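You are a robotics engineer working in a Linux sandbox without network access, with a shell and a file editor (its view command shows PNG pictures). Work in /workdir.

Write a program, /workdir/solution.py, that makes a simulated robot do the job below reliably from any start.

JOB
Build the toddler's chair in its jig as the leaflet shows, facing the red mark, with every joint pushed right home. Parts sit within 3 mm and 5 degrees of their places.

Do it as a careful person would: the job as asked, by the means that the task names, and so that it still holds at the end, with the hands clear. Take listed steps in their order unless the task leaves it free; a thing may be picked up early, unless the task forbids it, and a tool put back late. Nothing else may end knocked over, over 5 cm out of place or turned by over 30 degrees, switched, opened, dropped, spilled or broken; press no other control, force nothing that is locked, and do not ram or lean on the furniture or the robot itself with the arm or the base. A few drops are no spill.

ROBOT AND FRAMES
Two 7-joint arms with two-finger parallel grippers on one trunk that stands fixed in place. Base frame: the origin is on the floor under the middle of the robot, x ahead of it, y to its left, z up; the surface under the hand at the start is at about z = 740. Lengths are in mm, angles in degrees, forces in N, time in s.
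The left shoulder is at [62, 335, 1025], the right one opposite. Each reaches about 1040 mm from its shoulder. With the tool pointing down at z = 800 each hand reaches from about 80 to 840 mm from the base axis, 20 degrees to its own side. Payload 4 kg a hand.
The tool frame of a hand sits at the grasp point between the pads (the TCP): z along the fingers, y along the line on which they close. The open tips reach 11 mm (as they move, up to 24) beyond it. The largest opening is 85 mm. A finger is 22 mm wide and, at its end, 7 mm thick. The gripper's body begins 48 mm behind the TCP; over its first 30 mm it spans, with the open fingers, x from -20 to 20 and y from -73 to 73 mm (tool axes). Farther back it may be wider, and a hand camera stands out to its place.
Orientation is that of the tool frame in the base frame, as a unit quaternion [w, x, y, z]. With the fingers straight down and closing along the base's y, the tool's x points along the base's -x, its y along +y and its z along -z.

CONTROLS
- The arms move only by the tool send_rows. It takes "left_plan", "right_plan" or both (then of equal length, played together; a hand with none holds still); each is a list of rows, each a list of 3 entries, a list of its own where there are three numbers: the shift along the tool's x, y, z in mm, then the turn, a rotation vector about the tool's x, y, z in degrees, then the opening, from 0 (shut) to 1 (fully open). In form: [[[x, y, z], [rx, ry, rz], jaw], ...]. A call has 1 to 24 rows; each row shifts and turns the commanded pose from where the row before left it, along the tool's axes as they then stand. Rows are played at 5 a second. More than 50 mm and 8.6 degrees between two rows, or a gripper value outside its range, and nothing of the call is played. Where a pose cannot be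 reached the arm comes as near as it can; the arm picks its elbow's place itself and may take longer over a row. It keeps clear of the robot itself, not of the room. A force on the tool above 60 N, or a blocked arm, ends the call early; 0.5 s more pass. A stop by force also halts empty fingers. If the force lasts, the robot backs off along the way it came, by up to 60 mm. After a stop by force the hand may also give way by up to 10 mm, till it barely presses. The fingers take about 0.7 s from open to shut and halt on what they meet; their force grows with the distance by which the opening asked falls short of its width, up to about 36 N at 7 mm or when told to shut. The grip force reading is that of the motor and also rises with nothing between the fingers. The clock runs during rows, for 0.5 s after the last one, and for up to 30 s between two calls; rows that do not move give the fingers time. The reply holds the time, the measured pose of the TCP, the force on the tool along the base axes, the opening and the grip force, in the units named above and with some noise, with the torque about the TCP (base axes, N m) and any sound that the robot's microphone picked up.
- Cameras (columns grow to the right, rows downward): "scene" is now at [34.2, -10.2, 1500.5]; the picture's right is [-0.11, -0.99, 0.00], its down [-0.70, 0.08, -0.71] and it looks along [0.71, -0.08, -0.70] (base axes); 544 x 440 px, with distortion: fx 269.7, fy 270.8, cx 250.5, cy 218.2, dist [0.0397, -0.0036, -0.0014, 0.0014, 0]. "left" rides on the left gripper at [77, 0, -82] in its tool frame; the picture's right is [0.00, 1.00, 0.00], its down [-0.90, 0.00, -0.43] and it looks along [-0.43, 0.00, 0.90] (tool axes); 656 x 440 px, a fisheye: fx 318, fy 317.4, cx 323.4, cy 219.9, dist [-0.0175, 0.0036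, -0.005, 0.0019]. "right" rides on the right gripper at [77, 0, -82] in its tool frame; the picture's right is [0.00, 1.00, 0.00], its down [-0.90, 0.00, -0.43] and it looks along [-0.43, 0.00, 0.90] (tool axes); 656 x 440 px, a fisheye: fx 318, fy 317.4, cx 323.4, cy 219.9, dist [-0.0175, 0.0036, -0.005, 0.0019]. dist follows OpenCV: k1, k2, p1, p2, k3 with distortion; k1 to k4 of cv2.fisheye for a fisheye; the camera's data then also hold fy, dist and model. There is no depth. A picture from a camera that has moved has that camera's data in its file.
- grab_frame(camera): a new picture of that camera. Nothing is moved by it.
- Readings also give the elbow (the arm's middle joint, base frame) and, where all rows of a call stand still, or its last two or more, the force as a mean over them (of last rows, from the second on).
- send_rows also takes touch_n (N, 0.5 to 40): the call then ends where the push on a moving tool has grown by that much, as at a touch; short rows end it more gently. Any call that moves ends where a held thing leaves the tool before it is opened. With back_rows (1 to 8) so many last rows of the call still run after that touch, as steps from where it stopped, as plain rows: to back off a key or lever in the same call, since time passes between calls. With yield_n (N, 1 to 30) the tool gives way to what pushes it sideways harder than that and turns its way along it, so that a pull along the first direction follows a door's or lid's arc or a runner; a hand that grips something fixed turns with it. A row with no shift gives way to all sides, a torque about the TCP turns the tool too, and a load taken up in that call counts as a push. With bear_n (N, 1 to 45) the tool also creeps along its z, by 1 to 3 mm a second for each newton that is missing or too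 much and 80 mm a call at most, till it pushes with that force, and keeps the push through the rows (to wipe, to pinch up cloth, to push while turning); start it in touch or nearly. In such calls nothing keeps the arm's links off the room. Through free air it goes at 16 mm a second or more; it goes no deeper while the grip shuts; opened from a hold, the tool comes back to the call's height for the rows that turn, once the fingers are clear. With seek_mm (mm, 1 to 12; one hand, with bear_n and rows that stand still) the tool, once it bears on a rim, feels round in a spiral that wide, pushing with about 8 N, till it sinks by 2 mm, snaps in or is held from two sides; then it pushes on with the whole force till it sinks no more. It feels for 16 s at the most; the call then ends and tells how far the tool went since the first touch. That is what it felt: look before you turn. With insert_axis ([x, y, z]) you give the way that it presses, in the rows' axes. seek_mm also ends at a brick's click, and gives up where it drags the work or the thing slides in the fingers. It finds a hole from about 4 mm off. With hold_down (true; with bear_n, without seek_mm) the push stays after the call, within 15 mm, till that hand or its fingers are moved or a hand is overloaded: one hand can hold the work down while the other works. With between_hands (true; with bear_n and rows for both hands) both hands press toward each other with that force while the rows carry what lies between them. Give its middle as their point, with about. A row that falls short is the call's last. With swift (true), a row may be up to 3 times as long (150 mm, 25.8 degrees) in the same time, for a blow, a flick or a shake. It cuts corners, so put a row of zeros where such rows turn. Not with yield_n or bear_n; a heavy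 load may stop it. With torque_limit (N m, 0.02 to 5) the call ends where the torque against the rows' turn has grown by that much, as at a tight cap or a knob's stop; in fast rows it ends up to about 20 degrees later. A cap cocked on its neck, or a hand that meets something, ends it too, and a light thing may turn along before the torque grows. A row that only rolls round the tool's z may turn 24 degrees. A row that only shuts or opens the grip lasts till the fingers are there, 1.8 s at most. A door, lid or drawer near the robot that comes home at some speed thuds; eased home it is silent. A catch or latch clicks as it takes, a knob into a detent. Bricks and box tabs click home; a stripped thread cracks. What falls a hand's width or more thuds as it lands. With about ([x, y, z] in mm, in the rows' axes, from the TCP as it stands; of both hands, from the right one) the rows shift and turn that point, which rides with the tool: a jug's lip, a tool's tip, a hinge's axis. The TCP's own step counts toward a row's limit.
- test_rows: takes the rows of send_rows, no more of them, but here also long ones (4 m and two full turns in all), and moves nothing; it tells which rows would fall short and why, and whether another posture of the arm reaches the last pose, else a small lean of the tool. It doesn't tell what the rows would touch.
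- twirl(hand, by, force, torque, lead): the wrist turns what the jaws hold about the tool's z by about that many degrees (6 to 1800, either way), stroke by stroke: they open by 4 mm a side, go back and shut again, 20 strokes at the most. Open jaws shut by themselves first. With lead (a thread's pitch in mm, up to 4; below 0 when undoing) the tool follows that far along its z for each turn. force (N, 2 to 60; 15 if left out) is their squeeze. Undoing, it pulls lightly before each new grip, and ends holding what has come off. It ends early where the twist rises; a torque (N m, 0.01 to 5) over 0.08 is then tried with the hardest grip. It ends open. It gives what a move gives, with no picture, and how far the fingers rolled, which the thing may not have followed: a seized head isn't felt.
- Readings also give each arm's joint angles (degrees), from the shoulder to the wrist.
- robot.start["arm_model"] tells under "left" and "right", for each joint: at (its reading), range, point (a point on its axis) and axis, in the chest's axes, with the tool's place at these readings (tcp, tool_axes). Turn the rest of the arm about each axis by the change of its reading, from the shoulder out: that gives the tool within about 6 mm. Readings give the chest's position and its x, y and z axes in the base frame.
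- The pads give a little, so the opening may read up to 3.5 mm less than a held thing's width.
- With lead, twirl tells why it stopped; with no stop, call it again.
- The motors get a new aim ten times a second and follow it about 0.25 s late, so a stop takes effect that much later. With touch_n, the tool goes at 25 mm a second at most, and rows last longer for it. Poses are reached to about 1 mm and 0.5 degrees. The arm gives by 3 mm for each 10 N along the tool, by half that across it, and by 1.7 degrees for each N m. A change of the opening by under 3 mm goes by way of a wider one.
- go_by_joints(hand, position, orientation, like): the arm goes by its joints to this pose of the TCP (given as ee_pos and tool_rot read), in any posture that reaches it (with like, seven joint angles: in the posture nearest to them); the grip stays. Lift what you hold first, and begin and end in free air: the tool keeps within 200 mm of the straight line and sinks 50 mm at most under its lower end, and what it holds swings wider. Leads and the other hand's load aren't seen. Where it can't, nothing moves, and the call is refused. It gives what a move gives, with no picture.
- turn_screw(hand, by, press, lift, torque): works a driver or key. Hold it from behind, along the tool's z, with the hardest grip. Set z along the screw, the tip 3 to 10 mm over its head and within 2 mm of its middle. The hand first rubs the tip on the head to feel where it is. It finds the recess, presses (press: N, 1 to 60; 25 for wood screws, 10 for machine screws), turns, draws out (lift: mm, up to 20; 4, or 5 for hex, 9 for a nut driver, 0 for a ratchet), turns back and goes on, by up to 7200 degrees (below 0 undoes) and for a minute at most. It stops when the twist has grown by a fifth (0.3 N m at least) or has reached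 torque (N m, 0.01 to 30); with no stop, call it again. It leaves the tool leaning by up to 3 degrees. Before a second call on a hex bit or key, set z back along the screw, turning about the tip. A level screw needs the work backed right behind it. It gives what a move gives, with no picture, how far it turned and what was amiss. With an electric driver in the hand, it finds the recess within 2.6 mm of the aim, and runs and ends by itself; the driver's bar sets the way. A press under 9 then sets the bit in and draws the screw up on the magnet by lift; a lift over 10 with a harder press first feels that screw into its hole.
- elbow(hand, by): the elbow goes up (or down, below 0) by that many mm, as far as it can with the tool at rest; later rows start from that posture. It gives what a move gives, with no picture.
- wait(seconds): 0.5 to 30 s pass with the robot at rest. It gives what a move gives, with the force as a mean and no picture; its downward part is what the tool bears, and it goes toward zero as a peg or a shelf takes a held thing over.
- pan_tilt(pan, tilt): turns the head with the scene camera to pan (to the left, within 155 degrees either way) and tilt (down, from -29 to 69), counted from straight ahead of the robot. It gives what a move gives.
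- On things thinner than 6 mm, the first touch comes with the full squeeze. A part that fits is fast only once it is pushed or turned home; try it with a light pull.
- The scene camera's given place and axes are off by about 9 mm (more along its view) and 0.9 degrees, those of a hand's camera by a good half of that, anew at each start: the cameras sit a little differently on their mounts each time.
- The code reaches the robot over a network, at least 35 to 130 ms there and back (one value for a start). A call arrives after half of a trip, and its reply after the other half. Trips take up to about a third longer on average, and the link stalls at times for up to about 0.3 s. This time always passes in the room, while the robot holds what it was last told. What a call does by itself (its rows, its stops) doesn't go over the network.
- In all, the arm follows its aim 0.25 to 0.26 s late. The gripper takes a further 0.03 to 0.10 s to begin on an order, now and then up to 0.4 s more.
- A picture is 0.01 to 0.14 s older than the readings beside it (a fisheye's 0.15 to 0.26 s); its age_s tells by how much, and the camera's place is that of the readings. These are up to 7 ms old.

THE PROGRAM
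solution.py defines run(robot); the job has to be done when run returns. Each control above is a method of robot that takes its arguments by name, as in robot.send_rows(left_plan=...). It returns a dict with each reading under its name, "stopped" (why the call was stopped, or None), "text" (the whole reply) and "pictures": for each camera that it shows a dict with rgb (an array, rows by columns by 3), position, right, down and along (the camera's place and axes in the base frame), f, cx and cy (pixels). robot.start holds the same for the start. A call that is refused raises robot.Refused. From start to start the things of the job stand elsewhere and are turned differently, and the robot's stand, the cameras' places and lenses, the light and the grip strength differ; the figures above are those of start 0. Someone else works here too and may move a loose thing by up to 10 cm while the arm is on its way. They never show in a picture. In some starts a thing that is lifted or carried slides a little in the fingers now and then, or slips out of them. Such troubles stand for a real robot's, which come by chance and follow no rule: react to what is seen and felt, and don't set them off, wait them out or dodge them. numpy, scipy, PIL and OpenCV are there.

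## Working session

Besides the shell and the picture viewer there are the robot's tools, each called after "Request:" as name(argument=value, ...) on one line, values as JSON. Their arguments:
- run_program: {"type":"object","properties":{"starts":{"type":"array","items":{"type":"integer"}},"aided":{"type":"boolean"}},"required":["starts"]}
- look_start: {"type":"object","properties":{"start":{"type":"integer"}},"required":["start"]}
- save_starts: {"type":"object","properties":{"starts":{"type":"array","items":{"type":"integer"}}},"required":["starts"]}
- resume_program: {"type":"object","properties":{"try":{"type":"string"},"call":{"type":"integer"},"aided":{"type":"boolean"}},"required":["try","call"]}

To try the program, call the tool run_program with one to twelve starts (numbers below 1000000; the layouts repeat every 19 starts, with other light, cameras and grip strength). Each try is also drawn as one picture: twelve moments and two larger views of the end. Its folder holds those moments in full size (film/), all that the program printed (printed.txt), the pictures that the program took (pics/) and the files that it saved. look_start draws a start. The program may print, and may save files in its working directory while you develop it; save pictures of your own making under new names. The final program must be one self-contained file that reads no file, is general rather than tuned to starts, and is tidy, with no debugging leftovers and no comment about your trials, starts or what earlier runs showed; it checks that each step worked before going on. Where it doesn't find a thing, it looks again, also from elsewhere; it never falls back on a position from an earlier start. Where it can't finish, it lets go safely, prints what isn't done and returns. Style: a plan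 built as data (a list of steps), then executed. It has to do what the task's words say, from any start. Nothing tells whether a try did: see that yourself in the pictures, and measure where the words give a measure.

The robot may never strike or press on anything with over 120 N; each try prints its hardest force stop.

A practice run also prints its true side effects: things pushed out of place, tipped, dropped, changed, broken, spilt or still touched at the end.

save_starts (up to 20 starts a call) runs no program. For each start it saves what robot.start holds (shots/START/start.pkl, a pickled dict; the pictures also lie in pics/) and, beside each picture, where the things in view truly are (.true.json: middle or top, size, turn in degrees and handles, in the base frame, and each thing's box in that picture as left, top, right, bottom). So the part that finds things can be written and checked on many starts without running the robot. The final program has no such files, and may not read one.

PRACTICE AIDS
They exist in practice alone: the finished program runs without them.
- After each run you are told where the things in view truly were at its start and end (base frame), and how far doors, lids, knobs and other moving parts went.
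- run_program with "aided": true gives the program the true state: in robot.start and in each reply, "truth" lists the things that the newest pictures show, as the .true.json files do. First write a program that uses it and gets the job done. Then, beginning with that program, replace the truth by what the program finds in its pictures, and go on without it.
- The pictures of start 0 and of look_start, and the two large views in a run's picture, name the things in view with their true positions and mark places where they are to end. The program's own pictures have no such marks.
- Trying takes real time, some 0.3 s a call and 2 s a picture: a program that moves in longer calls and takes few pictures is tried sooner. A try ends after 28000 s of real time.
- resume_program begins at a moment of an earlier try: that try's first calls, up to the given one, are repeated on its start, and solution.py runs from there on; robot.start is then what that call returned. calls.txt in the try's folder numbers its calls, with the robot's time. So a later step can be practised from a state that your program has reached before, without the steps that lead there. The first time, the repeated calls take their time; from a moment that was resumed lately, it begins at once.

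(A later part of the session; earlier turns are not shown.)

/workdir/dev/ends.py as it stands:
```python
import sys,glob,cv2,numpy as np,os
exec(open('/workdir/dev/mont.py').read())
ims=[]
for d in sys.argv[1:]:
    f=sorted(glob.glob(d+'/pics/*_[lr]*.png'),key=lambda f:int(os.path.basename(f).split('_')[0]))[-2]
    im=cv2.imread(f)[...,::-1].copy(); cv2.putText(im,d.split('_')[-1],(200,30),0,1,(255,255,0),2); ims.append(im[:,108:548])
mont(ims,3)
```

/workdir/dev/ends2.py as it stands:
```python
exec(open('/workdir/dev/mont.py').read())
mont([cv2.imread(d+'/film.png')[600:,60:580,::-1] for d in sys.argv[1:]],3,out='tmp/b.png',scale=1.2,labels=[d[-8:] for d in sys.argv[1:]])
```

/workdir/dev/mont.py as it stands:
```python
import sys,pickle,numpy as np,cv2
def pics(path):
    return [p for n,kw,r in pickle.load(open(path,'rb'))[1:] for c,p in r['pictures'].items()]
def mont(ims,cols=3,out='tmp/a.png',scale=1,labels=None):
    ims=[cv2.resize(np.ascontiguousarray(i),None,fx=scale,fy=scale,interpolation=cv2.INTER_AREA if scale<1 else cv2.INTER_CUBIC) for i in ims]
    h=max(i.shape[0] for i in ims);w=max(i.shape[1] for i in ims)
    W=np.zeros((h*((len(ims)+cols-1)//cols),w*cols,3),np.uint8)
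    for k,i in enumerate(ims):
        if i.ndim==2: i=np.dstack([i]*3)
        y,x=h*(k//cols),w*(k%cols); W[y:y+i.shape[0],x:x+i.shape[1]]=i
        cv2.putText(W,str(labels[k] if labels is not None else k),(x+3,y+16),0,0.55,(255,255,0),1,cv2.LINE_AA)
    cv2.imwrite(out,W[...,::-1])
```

```bash
cd /workdir; export OMP_NUM_THREADS=1; python dev/ends.py runs/045*; python dev/ends2.py runs/045*; ls tmp/a.png tmp/b.png
```

```text
tmp/a.png
tmp/b.png
```

View /workdir/tmp/a.png

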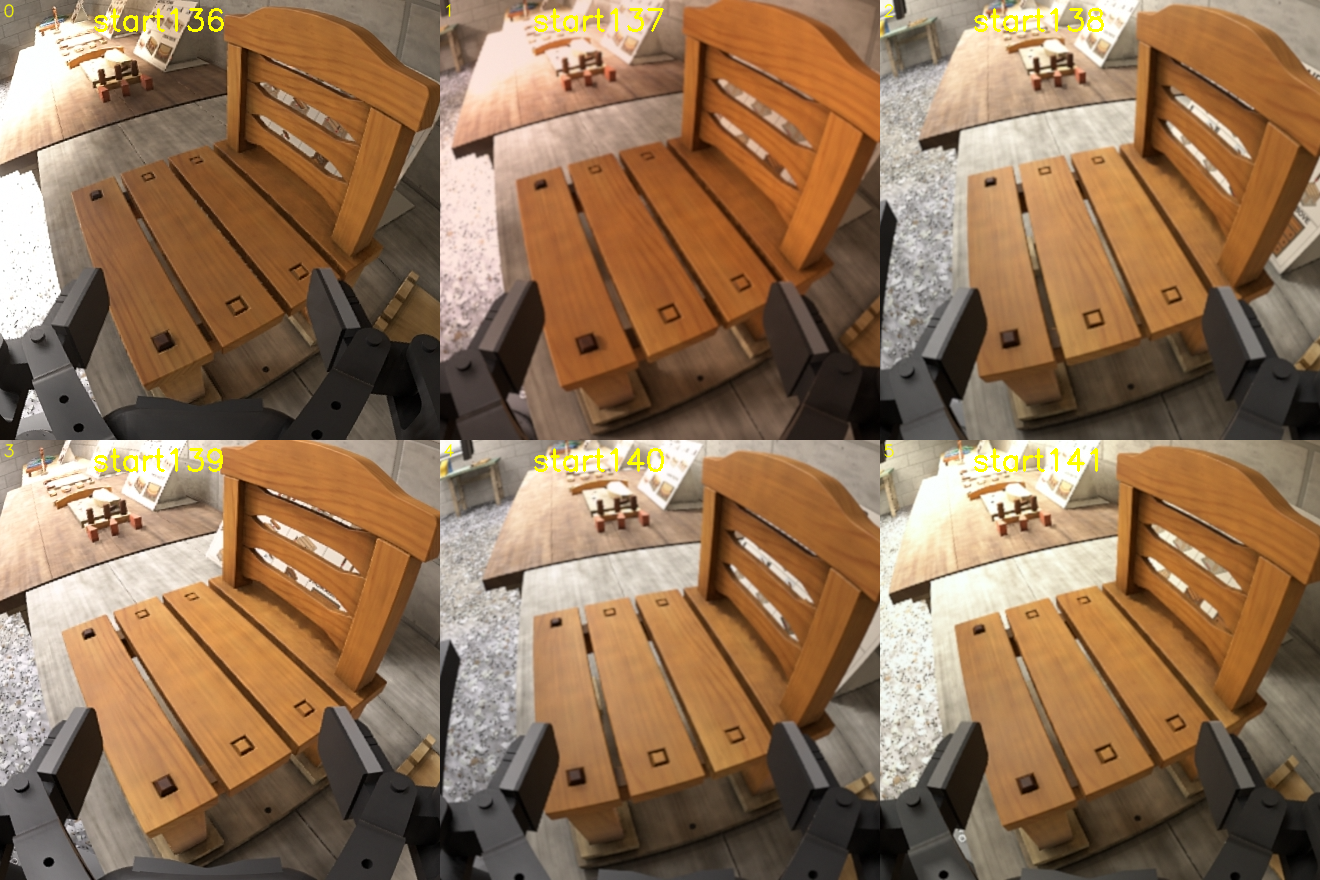

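View /workdir/tmp/b.png

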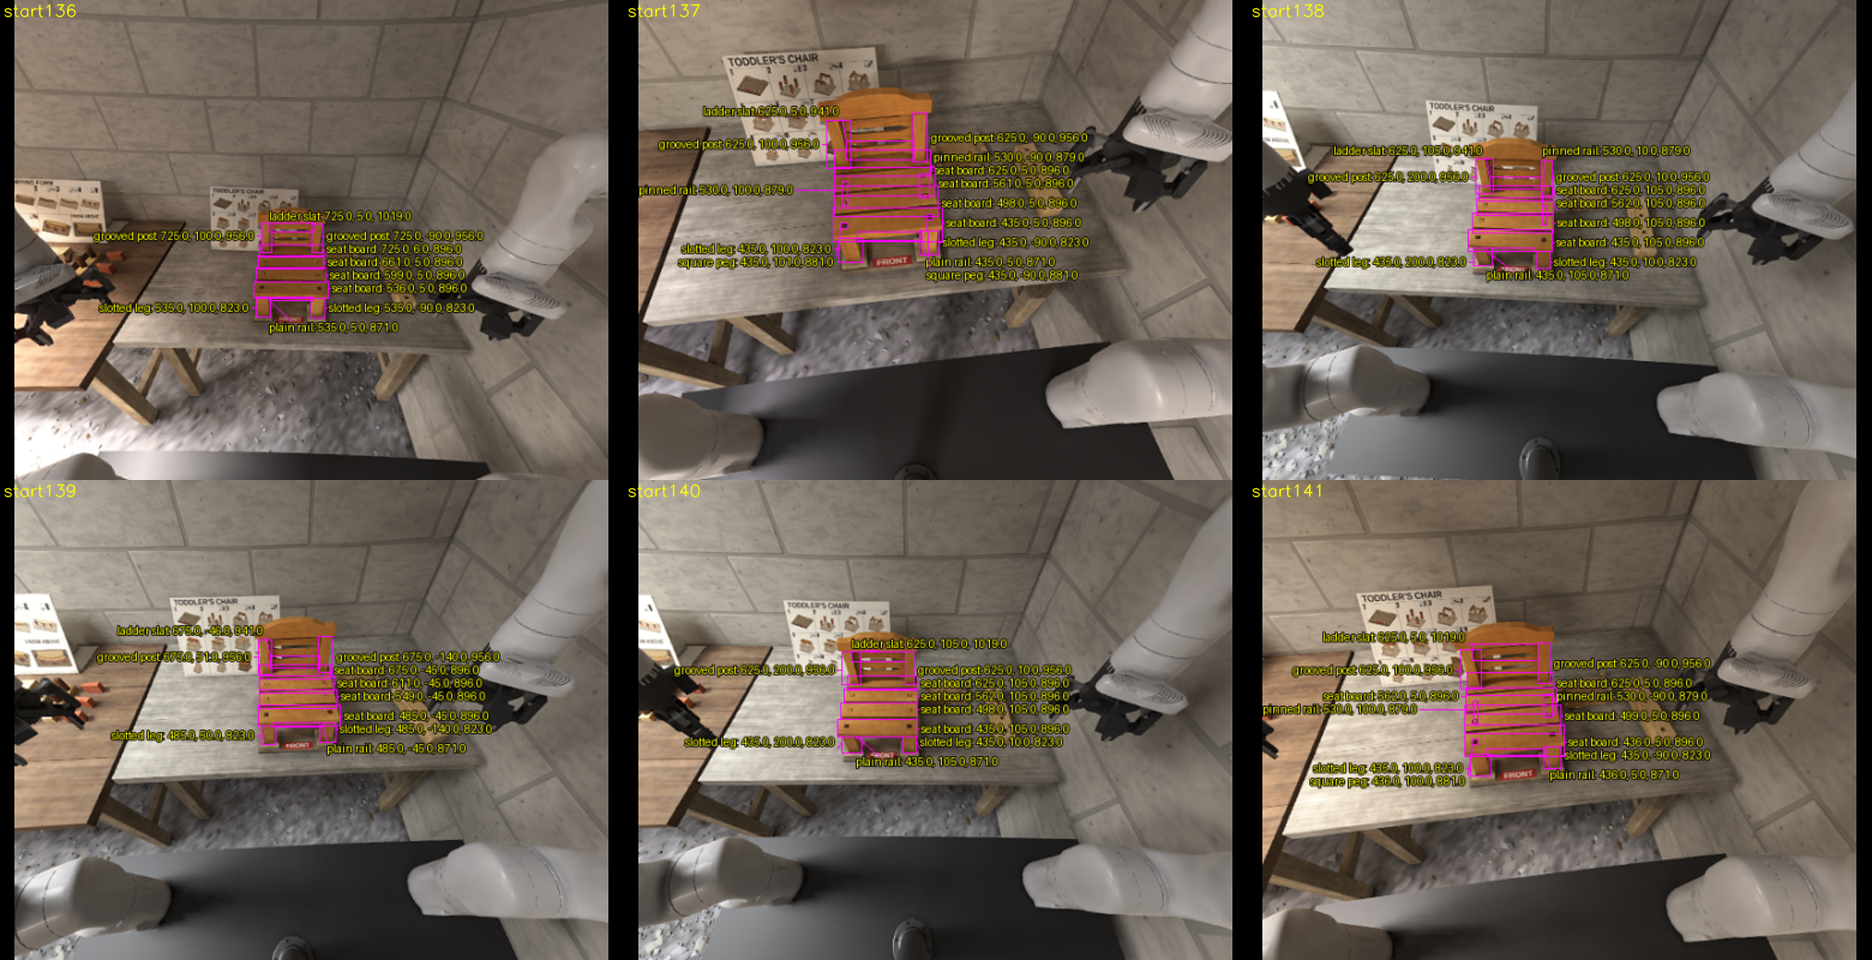

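```bash
cd /workdir; grep -n -i -E "open\(|pickle|imwrite|imread|truth|debug|TODO|XXX|environ|start [0-9]+|earlier run|trial" solution.py | head -20; echo ---; grep -n "^import\|^from" solution.py; echo ---; grep -n "print(" solution.py; echo ---; sed -n 1,30p solution.py; echo ...; tail -120 solution.py
```

```text
663:        trials = np.resize(best, (tries, 6)) + chance.uniform(-share, share, (tries, 6)) * spread
664:        trials = np.vstack([best, trials])
665:        poses = np.tile(np.eye(4), (len(trials), 1, 1))
666:        poses[:, :3, :3] = Rotation.from_rotvec(np.radians(trials[:, 3:])).as_matrix()
667:        poses[:, :3, 3] = trials[:, :3]
669:        best = trials[np.argsort(-merit)[:8]]
---
10:import collections
11:import contextlib
12:import copy
13:import functools
14:import itertools
15:from dataclasses import dataclass, replace
17:import cv2
18:import numpy as np
19:from scipy.optimize import least_squares
20:from scipy.spatial import ConvexHull
21:from scipy.spatial.transform import Rotation
---
2739:            print(f"{steps[0].name}: {trouble}")
2745:    print(f"Not done: {', '.join(step.name for step in steps)}." if steps else "The chair is built.")
---
"""Builds the toddler's chair in its jig, step by step as the leaflet shows.

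The hand cameras are first calibrated on the jig. Every part is then found by fitting its shape
to the pictures, picked up, measured again in the fingers, set in, pushed home and checked.
A part that has been moved or has fallen is looked for, and gripped anew in whatever way it lies.
The steps are listed in PLAN, at the end of the file, and run() works through them.

Lengths are in mm, angles in degrees, and a pose is a 4 x 4 matrix in the base frame.
"""
import collections
import contextlib
import copy
import functools
import itertools
from dataclasses import dataclass, replace

import cv2
import numpy as np
from scipy.optimize import least_squares
from scipy.spatial import ConvexHull
from scipy.spatial.transform import Rotation

# ---------------------------------------------------------------------------- poses and shapes

UP = np.array([0.0, 0.0, 1.0])
norm = np.linalg.norm


def shift(x=0.0, y=0.0, z=0.0):
    pose = np.eye(4)
...
    offset = room.rack_home[:3, 3] - room.rack.pose[:3, 3] if room.rack else np.zeros(3)
    if norm(offset) > 25:
        planner = Planner(room)
        moves = itertools.product((planner.shove, planner.drag_rack), (1, 0.85, 0.7))
        carry = first(move(room.rack, share * offset) for move, share in moves)
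        if not carry:
            raise Stuck("no hand can put the rack back")
        SLIDES[carry.step.name](room, carry)
        if offset_of(room.rack.pose, room.rack_home)[0] > 25:
            raise Trouble("the rack is not back in its place")


def take_stock(room):
    """Counts as built the parts that were looked for and found to sit in their places."""
    for step, body in itertools.product(parts_of_plan(room), list(room.loose)):
        if step.name not in room.built and body.kind == step.kind and body in room.loose:
            if any(sits_at(body, body.at(same.place), step.play) for same in step.alike):
                room.loose.remove(body)
                room.built[step.name] = body


def check_chair(room):
    """Looks the chair over; a part that is no longer in its place counts as lost."""
    views = look_round(room, SEAT)
    for body in list(room.built.values()):
        if not still_there(body, views, room.besides(body), 0.2):
            room.lose(body)
    if room.lost:
        raise Stuck(f"a {room.lost[0].kind} is no longer in its place")


# ---------------------------------------------------------------------------- the plan

Chore = collections.namedtuple("Chore", "name action")

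BACK, FRONT, LEFT, RIGHT = HALF_PITCH, -HALF_PITCH, HALF_PITCH, -HALF_PITCH
POST_FOOT = SEAT - TENON
SLAT_FEET = {name: GROOVE_FOOT + i * SLAT_HEIGHT for i, name in enumerate(("lowest", "middle", "highest"))}
# A step is given up after so many attempts; one that ends stuck counts as several.
MOST_ATTEMPTS, STUCK_ATTEMPTS = 40, 7


def at(x, y, z, heading):
    return shift(x, y, z) @ turn(z=heading)


PLAN = [
    Chore("finding the kit", survey),
    Step("back left leg", "leg", at(BACK, LEFT, 0, 180), SOCKET),
    Step("back right leg", "leg", at(BACK, RIGHT, 0, 90), SOCKET),
    Step("front left leg", "leg", at(FRONT, LEFT, 0, 270), SOCKET),
    Step("front right leg", "leg", at(FRONT, RIGHT, 0, 0), SOCKET),
    Step("back rail", "plain rail", at(BACK, 0, RAIL_FOOT, 90), RAIL_HEIGHT),
    Step("front rail", "plain rail", at(FRONT, 0, RAIL_FOOT, 90), RAIL_HEIGHT),
    Step("left rail", "pinned rail", at(0, LEFT, RAIL_FOOT, 0), RAIL_HEIGHT),
    Step("right rail", "pinned rail", at(0, RIGHT, RAIL_FOOT, 0), RAIL_HEIGHT),
    Step("rear middle board", "board", at(PIN_AT, 0, LEG_HEIGHT, 90), BOARD_HEIGHT, 11),
    Step("front middle board", "board", at(-PIN_AT, 0, LEG_HEIGHT, 90), BOARD_HEIGHT, 11),
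    Step("back board", "board", at(BACK, 0, LEG_HEIGHT, 90), BOARD_HEIGHT, 15, BOARD_PLAY),
    Step("front board", "board", at(FRONT, 0, LEG_HEIGHT, 90), BOARD_HEIGHT, 15, BOARD_PLAY),
    Step("left peg", "peg", at(FRONT, LEFT, RAIL_FOOT, 0), SEAT - RAIL_FOOT, 30),
    Step("right peg", "peg", at(FRONT, RIGHT, RAIL_FOOT, 0), SEAT - RAIL_FOOT, 30),
    Step("left post", "post", at(BACK, LEFT, POST_FOOT, 270), TENON),
    Step("right post", "post", at(BACK, RIGHT, POST_FOOT, 90), TENON),
    *(Step(f"{name} slat", "slat", at(BACK, 0, POST_FOOT + foot, 90), POST_HEIGHT - foot,
           min(POST_SHOULDER - foot - 20, 78)) for name, foot in SLAT_FEET.items()),
    Step("top rail", "top rail", at(BACK, 0, POST_FOOT + POST_SHOULDER, 90),
         POST_HEIGHT - POST_SHOULDER, 11),
    Chore("putting the rack back", put_rack_back),
    Chore("looking the chair over", check_chair),
]


def parts_of_plan(room):
    return [step.in_jig(room.jig) for step in PLAN if isinstance(step, Step)]


def still_to_do(room):
    return [step for step in PLAN if step.name not in room.built and step.name not in room.done]


def work_on(room, step):
    """Clears up after what went wrong before, or else does the step."""
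    empty_hands(room)
    if room.lost:
        search(room)
        take_stock(room)
    elif isinstance(step, Chore):
        step.action(room)
        room.done.add(step.name)
    else:
        carry_out(room, step.in_jig(room.jig))


def withdraw(room):
    """Lets go of everything and takes both hands clear."""
    with contextlib.suppress(Trouble):
        empty_hands(room)
    for hand in room.hands:
        with contextlib.suppress(Trouble):
            if hand.load:
                ease_down(hand)
            hand.park()


def run(robot):
    """Works on the first step that is not done, till all are or one has failed too often."""
    room, attempts = Room(robot), collections.Counter()
    while (steps := still_to_do(room)) and attempts[steps[0]] < MOST_ATTEMPTS:
        attempts[steps[0]] += 1
        try:
            work_on(room, steps[0])
        except Trouble as trouble:
            print(f"{steps[0].name}: {trouble}")
            if isinstance(trouble, Stuck):
                attempts[steps[0]] += STUCK_ATTEMPTS
            if isinstance(trouble, Slipped):
                room.lose(dropped(trouble.body, room.bodies, 600))
    withdraw(room)
    print(f"Not done: {', '.join(step.name for step in steps)}." if steps else "The chair is built.")
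```

Request:
run_program(starts=[142,143,144,145,146,147,148])

```text
start 142: the program ran to its end; ended at 1162 s after 607 calls; force stops 0; side effects: none; picture: runs/046_start142/film.png
truly, at the start (base frame, mm): slotted leg middle [361.0, 54.0, 805.0], turned 132.0 degrees; slotted leg middle [389.0, -277.0, 805.0], turned -21.0 degrees; slotted leg middle [601.0, -536.0, 805.0], turned -135.0 degrees; slotted leg middle [404.0, -397.0, 805.0], turned -155.0 degrees; plain rail middle [475.0, -248.0, 757.0], turned -97.0 degrees; plain rail middle [529.0, -261.0, 757.0], turned -90.0 degrees; pinned rail middle [876.0, -89.0, 765.0], turned -78.0 degrees; pinned rail middle [576.0, -271.0, 765.0], turned 87.0 degrees; seat board middle [393.0, 264.0, 748.0], turned -93.0 degrees; seat board middle [496.0, 319.0, 748.0], turned -93.0 degrees; seat board middle [592.0, 330.0, 748.0], turned -94.0 degrees; seat board middle [673.0, 305.0, 748.0], turned -89.0 degrees; square peg middle [492.0, -427.0, 793.0], turned -99.0 degrees; square peg middle [546.0, -435.0, 793.0], turned -99.0 degrees; grooved post middle [620.0, -447.0, 844.0], turned -99.0 degrees; grooved post middle [684.0, -457.0, 844.0], turned 81.0 degrees
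truly, at the end (base frame, mm): slotted leg middle [625.0, 100.0, 823.0], turned 180.0 degrees; slotted leg middle [625.0, -90.0, 823.0], turned 90.0 degrees; slotted leg middle [435.0, 100.0, 823.0], turned -90.0 degrees; slotted leg middle [435.0, -90.0, 823.0], turned 0.0 degrees; plain rail middle [436.0, 5.0, 871.0], turned -90.0 degrees; pinned rail middle [530.0, -90.0, 879.0], turned 0.0 degrees; pinned rail middle [530.0, 100.0, 879.0], turned -180.0 degrees; seat board middle [499.0, 6.0, 896.0], turned -90.0 degrees; seat board middle [562.0, 5.0, 896.0], turned -90.0 degrees; seat board middle [625.0, 5.0, 896.0], turned -90.0 degrees; seat board middle [436.0, 5.0, 896.0], turned -90.0 degrees; square peg middle [435.0, 100.0, 881.0], turned 0.0 degrees; square peg middle [435.0, -90.0, 881.0], turned 0.0 degrees; grooved post middle [625.0, 100.0, 956.0], turned -90.0 degrees; grooved post middle [625.0, -90.0, 956.0], turned 90.0 degrees; ladder slat middle [626.0, 5.0, 980.0], turned -90.0 degrees
back rail: the fingers did not get hold of the plain rail
The chair is built.

start 143: the program ran to its end; ended at 1141 s after 603 calls; force stops 0; side effects: none; picture: runs/046_start143/film.png
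truly, at the start (base frame, mm): slotted leg middle [539.0, -515.0, 805.0], turned 177.0 degrees; slotted leg middle [423.0, -198.0, 805.0], turned -155.0 degrees; slotted leg middle [443.0, -267.0, 805.0], turned -48.0 degrees; slotted leg middle [457.0, -497.0, 805.0], turned -34.0 degrees; plain rail middle [511.0, -273.0, 757.0], turned -98.0 degrees; plain rail middle [576.0, -270.0, 757.0], turned -91.0 degrees; pinned rail middle [624.0, -269.0, 765.0], turned -99.0 degrees; pinned rail middle [681.0, -275.0, 765.0], turned -85.0 degrees; seat board middle [451.0, 353.0, 748.0], turned -94.0 degrees; seat board middle [542.0, 317.0, 748.0], turned -91.0 degrees; seat board middle [630.0, 280.0, 748.0], turned -86.0 degrees; seat board middle [721.0, 295.0, 748.0], turned -93.0 degrees; square peg middle [530.0, -409.0, 793.0], turned -94.0 degrees; square peg middle [585.0, -413.0, 793.0], turned -94.0 degrees; grooved post middle [660.0, -419.0, 844.0], turned -94.0 degrees; grooved post middle [725.0, -424.0, 844.0], turned 86.0 degrees
truly, at the end (base frame, mm): slotted leg middle [485.0, 100.0, 823.0], turned -90.0 degrees; slotted leg middle [675.0, 100.0, 823.0], turned -180.0 degrees; slotted leg middle [485.0, -90.0, 823.0], turned 0.0 degrees; slotted leg middle [675.0, -90.0, 823.0], turned 90.0 degrees; plain rail middle [485.0, 5.0, 871.0], turned -90.0 degrees; pinned rail middle [580.0, -90.0, 879.0], turned 0.0 degrees; pinned rail middle [580.0, 100.0, 879.0], turned 0.0 degrees; seat board middle [485.0, 6.0, 896.0], turned -90.0 degrees; seat board middle [548.0, 6.0, 896.0], turned -90.0 degrees; seat board middle [612.0, 5.0, 896.0], turned -90.0 degrees; seat board middle [675.0, 5.0, 896.0], turned -90.0 degrees; square peg middle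 [485.0, 101.0, 881.0], turned 0.0 degrees; square peg middle [485.0, -90.0, 881.0], turned 0.0 degrees; grooved post middle [675.0, 100.0, 956.0], turned -90.0 degrees; grooved post middle [675.0, -90.0, 956.0], turned 90.0 degrees; ladder slat middle [675.0, 5.0, 941.0], turned -90.0 degrees
The chair is built.

start 144: the program ran to its end; ended at 1215 s after 613 calls; force stops 0; side effects: none; picture: runs/046_start144/film.png
truly, at the start (base frame, mm): slotted leg middle [421.0, 27.0, 805.0], turned 80.0 degrees; slotted leg middle [421.0, -419.0, 805.0], turned 102.0 degrees; slotted leg middle [418.0, -116.0, 805.0], turned 159.0 degrees; slotted leg middle [503.0, -422.0, 805.0], turned -22.0 degrees; plain rail middle [453.0, -247.0, 757.0], turned 62.0 degrees; plain rail middle [721.0, -520.0, 757.0], turned 17.0 degrees; pinned rail middle [625.0, -231.0, 765.0], turned 62.0 degrees; pinned rail middle [483.0, -353.0, 765.0], turned 2.0 degrees; seat board middle [437.0, 289.0, 748.0], turned -87.0 degrees; seat board middle [531.0, 298.0, 748.0], turned -82.0 degrees; seat board middle [639.0, 344.0, 748.0], turned -92.0 degrees; seat board middle [720.0, 342.0, 748.0], turned -89.0 degrees; square peg middle [611.0, -397.0, 793.0], turned -90.0 degrees; square peg middle [666.0, -397.0, 793.0], turned -90.0 degrees; grooved post middle [741.0, -398.0, 844.0], turned -90.0 degrees; grooved post middle [806.0, -399.0, 844.0], turned 90.0 degrees
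truly, at the end (base frame, mm): slotted leg middle [675.0, 100.0, 823.0], turned -180.0 degrees; slotted leg middle [485.0, -90.0, 823.0], turned 0.0 degrees; slotted leg middle [485.0, 100.0, 823.0], turned -90.0 degrees; slotted leg middle [675.0, -90.0, 823.0], turned 90.0 degrees; plain rail middle [485.0, 5.0, 871.0], turned 90.0 degrees; pinned rail middle [580.0, -90.0, 879.0], turned 0.0 degrees; pinned rail middle [580.0, 100.0, 879.0], turned 0.0 degrees; seat board middle [549.0, 5.0, 896.0], turned -90.0 degrees; seat board middle [611.0, 5.0, 896.0], turned -90.0 degrees; seat board middle [485.0, 5.0, 896.0], turned -90.0 degrees; seat board middle [676.0, 5.0, 896.0], turned -90.0 degrees; square peg middle [485.0, 100.0, 881.0], turned -90.0 degrees; square peg middle [485.0, -90.0, 881.0], turned 0.0 degrees; grooved post middle [675.0, 100.0, 956.0], turned -90.0 degrees; grooved post middle [675.0, -90.0, 956.0], turned 90.0 degrees; ladder slat middle [675.0, 6.0, 941.0], turned -90.0 degrees
The chair is built.

start 145: the program ran to its end; ended at 1267 s after 637 calls; force stops 0; side effects: none; picture: runs/046_start145/film.png
truly, at the start (base frame, mm): slotted leg middle [533.0, -220.0, 805.0], turned 127.0 degrees; slotted leg middle [486.0, -413.0, 805.0], turned 25.0 degrees; slotted leg middle [381.0, -126.0, 805.0], turned -33.0 degrees; slotted leg middle [378.0, -419.0, 805.0], turned 126.0 degrees; plain rail middle [453.0, -133.0, 757.0], turned -84.0 degrees; plain rail middle [599.0, -45.0, 757.0], turned -177.0 degrees; pinned rail middle [892.0, -74.0, 765.0], turned 90.0 degrees; pinned rail middle [615.0, -161.0, 765.0], turned -79.0 degrees; seat board middle [394.0, 395.0, 748.0], turned -90.0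 degrees; seat board middle [494.0, 405.0, 748.0], turned -92.0 degrees; seat board middle [573.0, 413.0, 748.0], turned -92.0 degrees; seat board middle [658.0, 425.0, 748.0], turned -89.0 degrees; square peg middle [445.0, -340.0, 793.0], turned -84.0 degrees; square peg middle [499.0, -334.0, 793.0], turned -84.0 degrees; grooved post middle [574.0, -327.0, 844.0], turned -84.0 degrees; grooved post middle [639.0, -321.0, 844.0], turned 96.0 degrees
truly, at the end (base frame, mm): slotted leg middle [625.0, 10.0, 823.0], turned 90.0 degrees; slotted leg middle [435.0, 10.0, 823.0], turned 0.0 degrees; slotted leg middle [625.0, 200.0, 823.0], turned 180.0 degrees; slotted leg middle [435.0, 200.0, 823.0], turned -90.0 degrees; plain rail middle [435.0, 105.0, 871.0], turned -90.0 degrees; pinned rail middle [530.0, 10.0, 879.0], turned 180.0 degrees; pinned rail middle [530.0, 200.0, 879.0], turned 0.0 degrees; seat board middle [498.0, 105.0, 896.0], turned -90.0 degrees; seat board middle [436.0, 106.0, 896.0], turned -90.0 degrees; seat board middle [625.0, 105.0, 896.0], turned -90.0 degrees; seat board middle [562.0, 105.0, 896.0], turned -90.0 degrees; square peg middle [435.0, 200.0, 881.0], turned -89.0 degrees; square peg middle [435.0, 11.0, 881.0], turned 0.0 degrees; grooved post middle [625.0, 10.0, 956.0], turned 90.0 degrees; grooved post middle [625.0, 200.0, 956.0], turned -90.0 degrees; ladder slat middle [625.0, 105.0, 1019.0], turned -90.0 degrees
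middle slat: the slat does not sit right
The chair is built.

start 146: the program ran to its end; ended at 1296 s after 647 calls; force stops 0; side effects: none; picture: runs/046_start146/film.png
truly, at the start (base frame, mm): slotted leg middle [422.0, -116.0, 805.0], turned 88.0 degrees; slotted leg middle [404.0, -30.0, 805.0], turned 10.0 degrees; slotted leg middle [749.0, -421.0, 805.0], turned 16.0 degrees; slotted leg middle [443.0, -332.0, 805.0], turned 89.0 degrees; plain rail middle [471.0, -191.0, 757.0], turned -91.0 degrees; plain rail middle [559.0, -121.0, 757.0], turned 87.0 degrees; pinned rail middle [609.0, -167.0, 765.0], turned -95.0 degrees; pinned rail middle [673.0, -167.0, 765.0], turned -76.0 degrees; seat board middle [441.0, 441.0, 748.0], turned -89.0 degrees; seat board middle [522.0, 435.0, 748.0], turned -88.0 degrees; seat board middle [629.0, 449.0, 748.0], turned -83.0 degrees; seat board middle [723.0, 405.0, 748.0], turned -89.0 degrees; square peg middle [600.0, -346.0, 793.0], turned -89.0 degrees; square peg middle [655.0, -344.0, 793.0], turned -89.0 degrees; grooved post middle [730.0, -342.0, 844.0], turned -89.0 degrees; grooved post middle [795.0, -340.0, 844.0], turned 91.0 degrees
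truly, at the end (base frame, mm): slotted leg middle [675.0, 10.0, 823.0], turned 90.0 degrees; slotted leg middle [675.0, 200.0, 823.0], turned -180.0 degrees; slotted leg middle [485.0, 10.0, 823.0], turned 0.0 degrees; slotted leg middle [485.0, 200.0, 823.0], turned -90.0 degrees; plain rail middle [485.0, 105.0, 871.0], turned 90.0 degrees; pinned rail middle [580.0, 200.0, 879.0], turned 0.0 degrees; pinned rail middle [580.0, 10.0, 879.0], turned 0.0 degrees; seat board middle [485.0, 105.0, 896.0], turned -90.0 degrees; seat board middle [675.0, 105.0, 896.0], turned -90.0 degrees; seat board middle [549.0, 105.0, 896.0], turned -90.0 degrees; seat board middle [611.0, 105.0, 896.0], turned -90.0 degrees; square peg middle [485.0, 200.0, 881.0], turned -92.0 degrees; square peg middle [485.0, 10.0, 881.0], turned 0.0 degrees; grooved post middle [675.0, 200.0, 956.0], turned -90.0 degrees; grooved post middle [675.0, 10.0, 956.0], turned 90.0 degrees; ladder slat middle [675.0, 106.0, 941.0], turned -90.0 degrees
left rail: the pinned rail slipped out of the fingers
left rail: stopped (left hand): the held thing left the tool; the commanded pose is now the measured one
The chair is built.

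start 147: the program ran to its end; ended at 1969 s after 891 calls; force stops 0; side effects: none; picture: runs/046_start147/film.png
truly, at the start (base frame, mm): slotted leg middle [508.0, -199.0, 805.0], turned 96.0 degrees; slotted leg middle [606.0, -539.0, 805.0], turned -156.0 degrees; slotted leg middle [518.0, -536.0, 805.0], turned -94.0 degrees; slotted leg middle [503.0, -333.0, 805.0], turned 138.0 degrees; plain rail middle [573.0, -277.0, 757.0], turned -84.0 degrees; plain rail middle [655.0, -233.0, 757.0], turned -89.0 degrees; pinned rail middle [837.0, -66.0, 765.0], turned -85.0 degrees; pinned rail middle [711.0, -275.0, 765.0], turned -77.0 degrees; seat board middle [501.0, 379.0, 748.0], turned -91.0 degrees; seat board middle [593.0, 354.0, 748.0], turned -87.0 degrees; seat board middle [685.0, 305.0, 748.0], turned -97.0 degrees; seat board middle [782.0, 315.0, 748.0], turned -89.0 degrees; square peg middle [552.0, -424.0, 793.0], turned -86.0 degrees; square peg middle [607.0, -420.0, 793.0], turned -86.0 degrees; grooved post middle [681.0, -414.0, 844.0], turned -86.0 degrees; grooved post middle [746.0, -410.0, 844.0], turned 94.0 degrees
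truly, at the end (base frame, mm): slotted leg middle [725.0, 100.0, 823.0], turned -180.0 degrees; slotted leg middle [535.0, -90.0, 823.0], turned 0.0 degrees; slotted leg middle [535.0, 100.0, 823.0], turned -90.0 degrees; slotted leg middle [725.0, -90.0, 823.0], turned 90.0 degrees; plain rail middle [536.0, 5.0, 871.0], turned -90.0 degrees; pinned rail middle [630.0, -90.0, 879.0], turned -180.0 degrees; pinned rail middle [630.0, 100.0, 879.0], turned 0.0 degrees; seat board middle [725.0, 5.0, 896.0], turned -90.0 degrees; seat board middle [599.0, 5.0, 896.0], turned -90.0 degrees; seat board middle [661.0, 5.0, 896.0], turned -90.0 degrees; seat board middle [535.0, 5.0, 896.0], turned -90.0 degrees; square peg middle [535.0, 101.0, 881.0], turned 0.0 degrees; square peg middle [535.0, -90.0, 881.0], turned 0.0 degrees; grooved post middle [725.0, 100.0, 956.0], turned -90.0 degrees; grooved post middle [725.0, -90.0, 956.0], turned 90.0 degrees; ladder slat middle [725.0, 5.0, 941.0], turned -90.0 degrees
right rail: the pinned rail hangs by its very end
rear middle board: the board slipped out of the fingers
lowest slat: the slat cannot be set in as the fingers hold it
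middle slat: the parts do not lie as they were last seen
middle slat: the slat cannot be set in as the fingers hold it
middle slat: the parts do not lie as they were last seen
middle slat: the slat cannot be set in as the fingers hold it
middle slat: the parts do not lie as they were last seen
The chair is built.

start 148: the program ran to its end; ended at 1201 s after 625 calls; force stops 0; side effects: none; picture: runs/046_start148/film.png
truly, at the start (base frame, mm): slotted leg middle [417.0, -96.0, 805.0], turned 30.0 degrees; slotted leg middle [436.0, -439.0, 805.0], turned 75.0 degrees; slotted leg middle [445.0, -584.0, 805.0], turned -88.0 degrees; slotted leg middle [683.0, -579.0, 805.0], turned 178.0 degrees; plain rail middle [675.0, -297.0, 757.0], turned -80.0 degrees; plain rail middle [573.0, -319.0, 757.0], turned -64.0 degrees; pinned rail middle [839.0, -156.0, 765.0], turned -26.0 degrees; pinned rail middle [879.0, -518.0, 765.0], turned 57.0 degrees; seat board middle [448.0, 350.0, 748.0], turned -80.0 degrees; seat board middle [550.0, 253.0, 748.0], turned -87.0 degrees; seat board middle [644.0, 265.0, 748.0], turned -87.0 degrees; seat board middle [726.0, 262.0, 748.0], turned -88.0 degrees; square peg middle [540.0, -471.0, 793.0], turned -86.0 degrees; square peg middle [594.0, -468.0, 793.0], turned -86.0 degrees; grooved post middle [669.0, -463.0, 844.0], turned -86.0 degrees; grooved post middle [734.0, -458.0, 844.0], turned 94.0 degrees
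truly, at the end (base frame, mm): slotted leg middle [675.0, 50.0, 823.0], turned 180.0 degrees; slotted leg middle [675.0, -140.0, 823.0], turned 90.0 degrees; slotted leg middle [485.0, 50.0, 823.0], turned -90.0 degrees; slotted leg middle [485.0, -140.0, 823.0], turned 0.0 degrees; plain rail middle [485.0, -45.0, 871.0], turned -90.0 degrees; pinned rail middle [580.0, 50.0, 879.0], turned 0.0 degrees; pinned rail middle [580.0, -140.0, 879.0], turned -180.0 degrees; seat board middle [549.0, -45.0, 896.0], turned -90.0 degrees; seat board middle [612.0, -45.0, 896.0], turned -90.0 degrees; seat board middle [675.0, -45.0, 896.0], turned -90.0 degrees; seat board middle [485.0, -45.0, 896.0], turned -90.0 degrees; square peg middle [485.0, 50.0, 881.0], turned -1.0 degrees; square peg middle [485.0, -140.0, 881.0], turned 0.0 degrees; grooved post middle [675.0, 50.0, 956.0], turned -90.0 degrees; grooved post middle [675.0, -140.0, 956.0], turned 90.0 degrees; ladder slat middle [675.0, -44.0, 941.0], turned -90.0 degrees
middle slat: the parts do not lie as they were last seen
The chair is built.
```

```bash
cd /workdir; export OMP_NUM_THREADS=1; python dev/ends.py runs/046*; python dev/ends2.py runs/046*; cmp solution.py tmp/final_v3.py && echo same; for d in runs/044* runs/045* runs/046*; do echo "$d slips=$(grep -c 'slipped out' $d/printed.txt) lefttool=$(grep -c 'left the tool' $d/printed.txt) missed=$(grep -c 'did not get hold' $d/printed.txt) last=$(tail -1 $d/printed.txt)"; done; cat runs/04[456]*/printed.txt | sed 's/^[^:]*: //' | sort | uniq -c | sort -rn
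```

```text
same
runs/044_start130 slips=0 lefttool=0 missed=1 last=The chair is built.
runs/044_start131 slips=0 lefttool=0 missed=0 last=The chair is built.
runs/044_start132 slips=0 lefttool=0 missed=0 last=The chair is built.
runs/044_start133 slips=2 lefttool=1 missed=0 last=The chair is built.
runs/044_start134 slips=0 lefttool=0 missed=0 last=The chair is built.
runs/044_start135 slips=0 lefttool=0 missed=0 last=The chair is built.
runs/045_start136 slips=3 lefttool=1 missed=0 last=The chair is built.
runs/045_start137 slips=2 lefttool=0 missed=1 last=The chair is built.
runs/045_start138 slips=0 lefttool=0 missed=0 last=The chair is built.
runs/045_start139 slips=0 lefttool=0 missed=0 last=The chair is built.
runs/045_start140 slips=4 lefttool=1 missed=0 last=The chair is built.
runs/045_start141 slips=1 lefttool=0 missed=0 last=The chair is built.
runs/046_start142 slips=0 lefttool=0 missed=1 last=The chair is built.
runs/046_start143 slips=0 lefttool=0 missed=0 last=The chair is built.
runs/046_start144 slips=0 lefttool=0 missed=0 last=The chair is built.
runs/046_start145 slips=0 lefttool=0 missed=0 last=The chair is built.
runs/046_start146 slips=1 lefttool=1 missed=0 last=The chair is built.
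runs/046_start147 slips=1 lefttool=0 missed=0 last=The chair is built.
runs/046_start148 slips=0 lefttool=0 missed=0 last=The chair is built.
     19 The chair is built.
      9 the parts do not lie as they were last seen
      5 the board slipped out of the fingers
      4 the slat cannot be set in as the fingers hold it
      3 the pinned rail slipped out of the fingers
      3 a board is nowhere to be seen
      2 the top rail slipped out of the fingers
      2 the plain rail slipped out of the fingers
      2 the fingers did not get hold of the plain rail
      2 stopped (right hand): the held thing left the tool; the commanded pose is now the measured one
      2 stopped (left hand): the held thing left the tool; the commanded pose is now the measured one
      1 the slat slipped out of the fingers
      1 the slat does not sit right
      1 the pinned rail hangs by its very end
      1 the peg slipped out of the fingers
      1 the fingers did not get hold of the board
```

View /workdir/tmp/a.png

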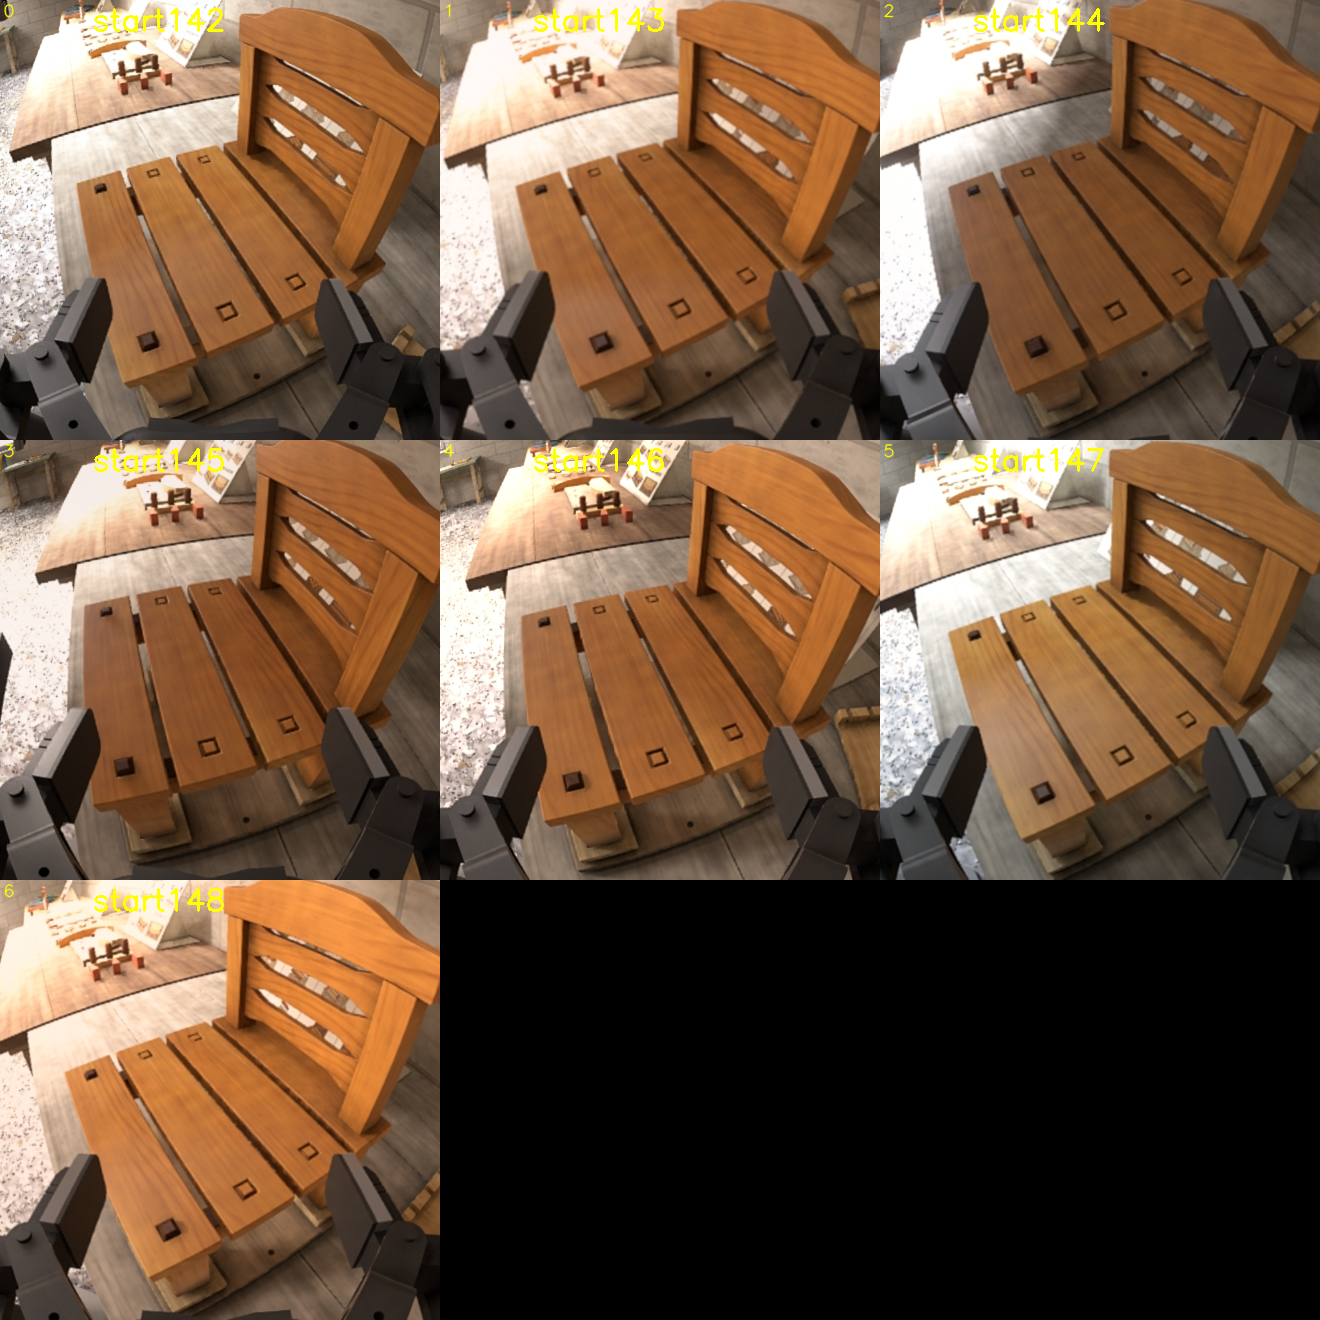

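View /workdir/tmp/b.png

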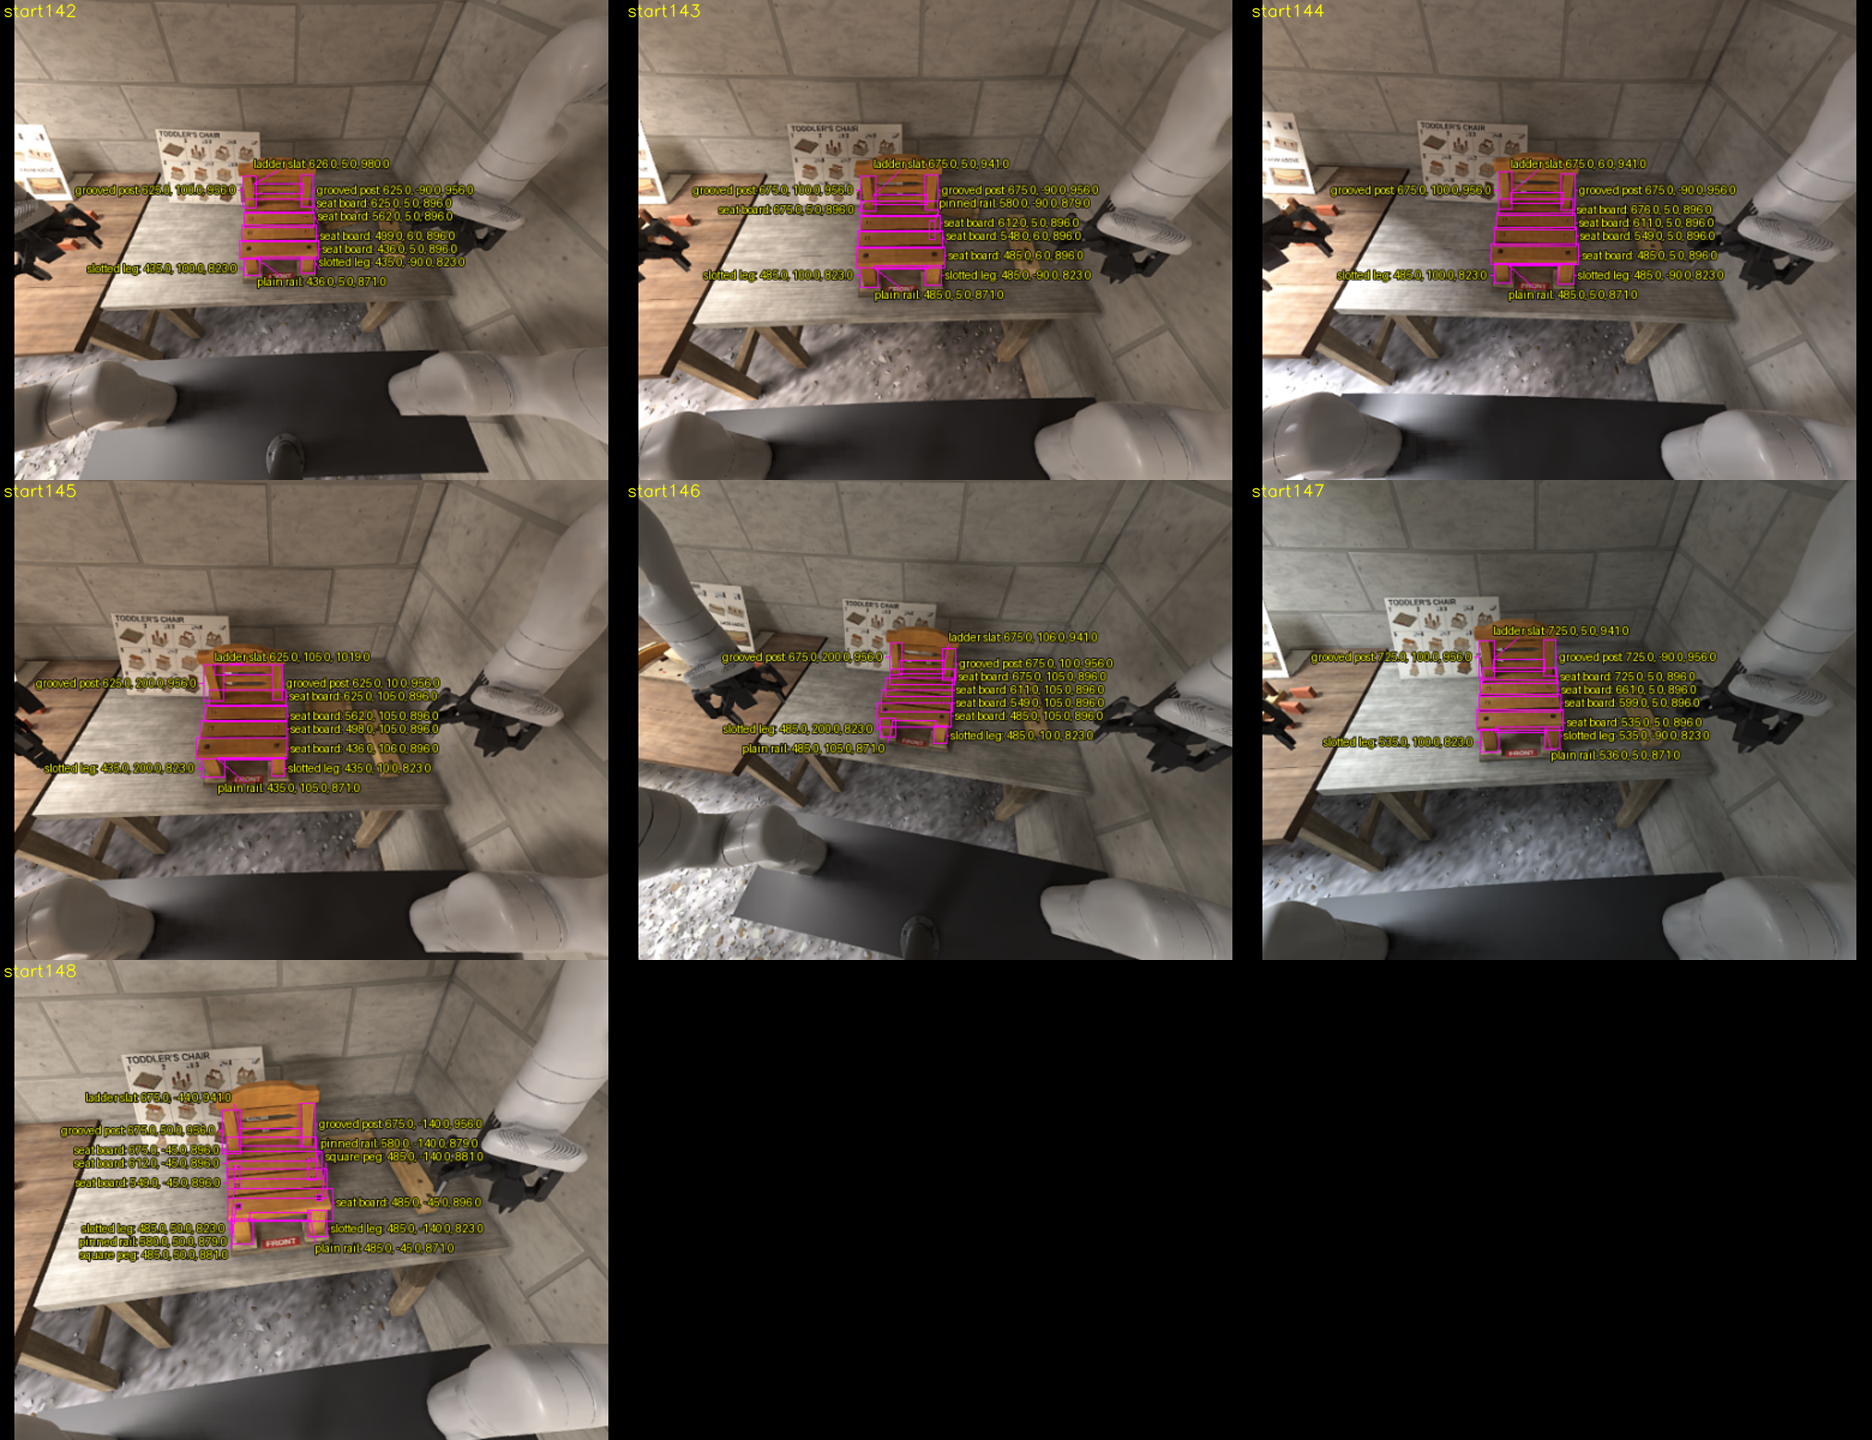

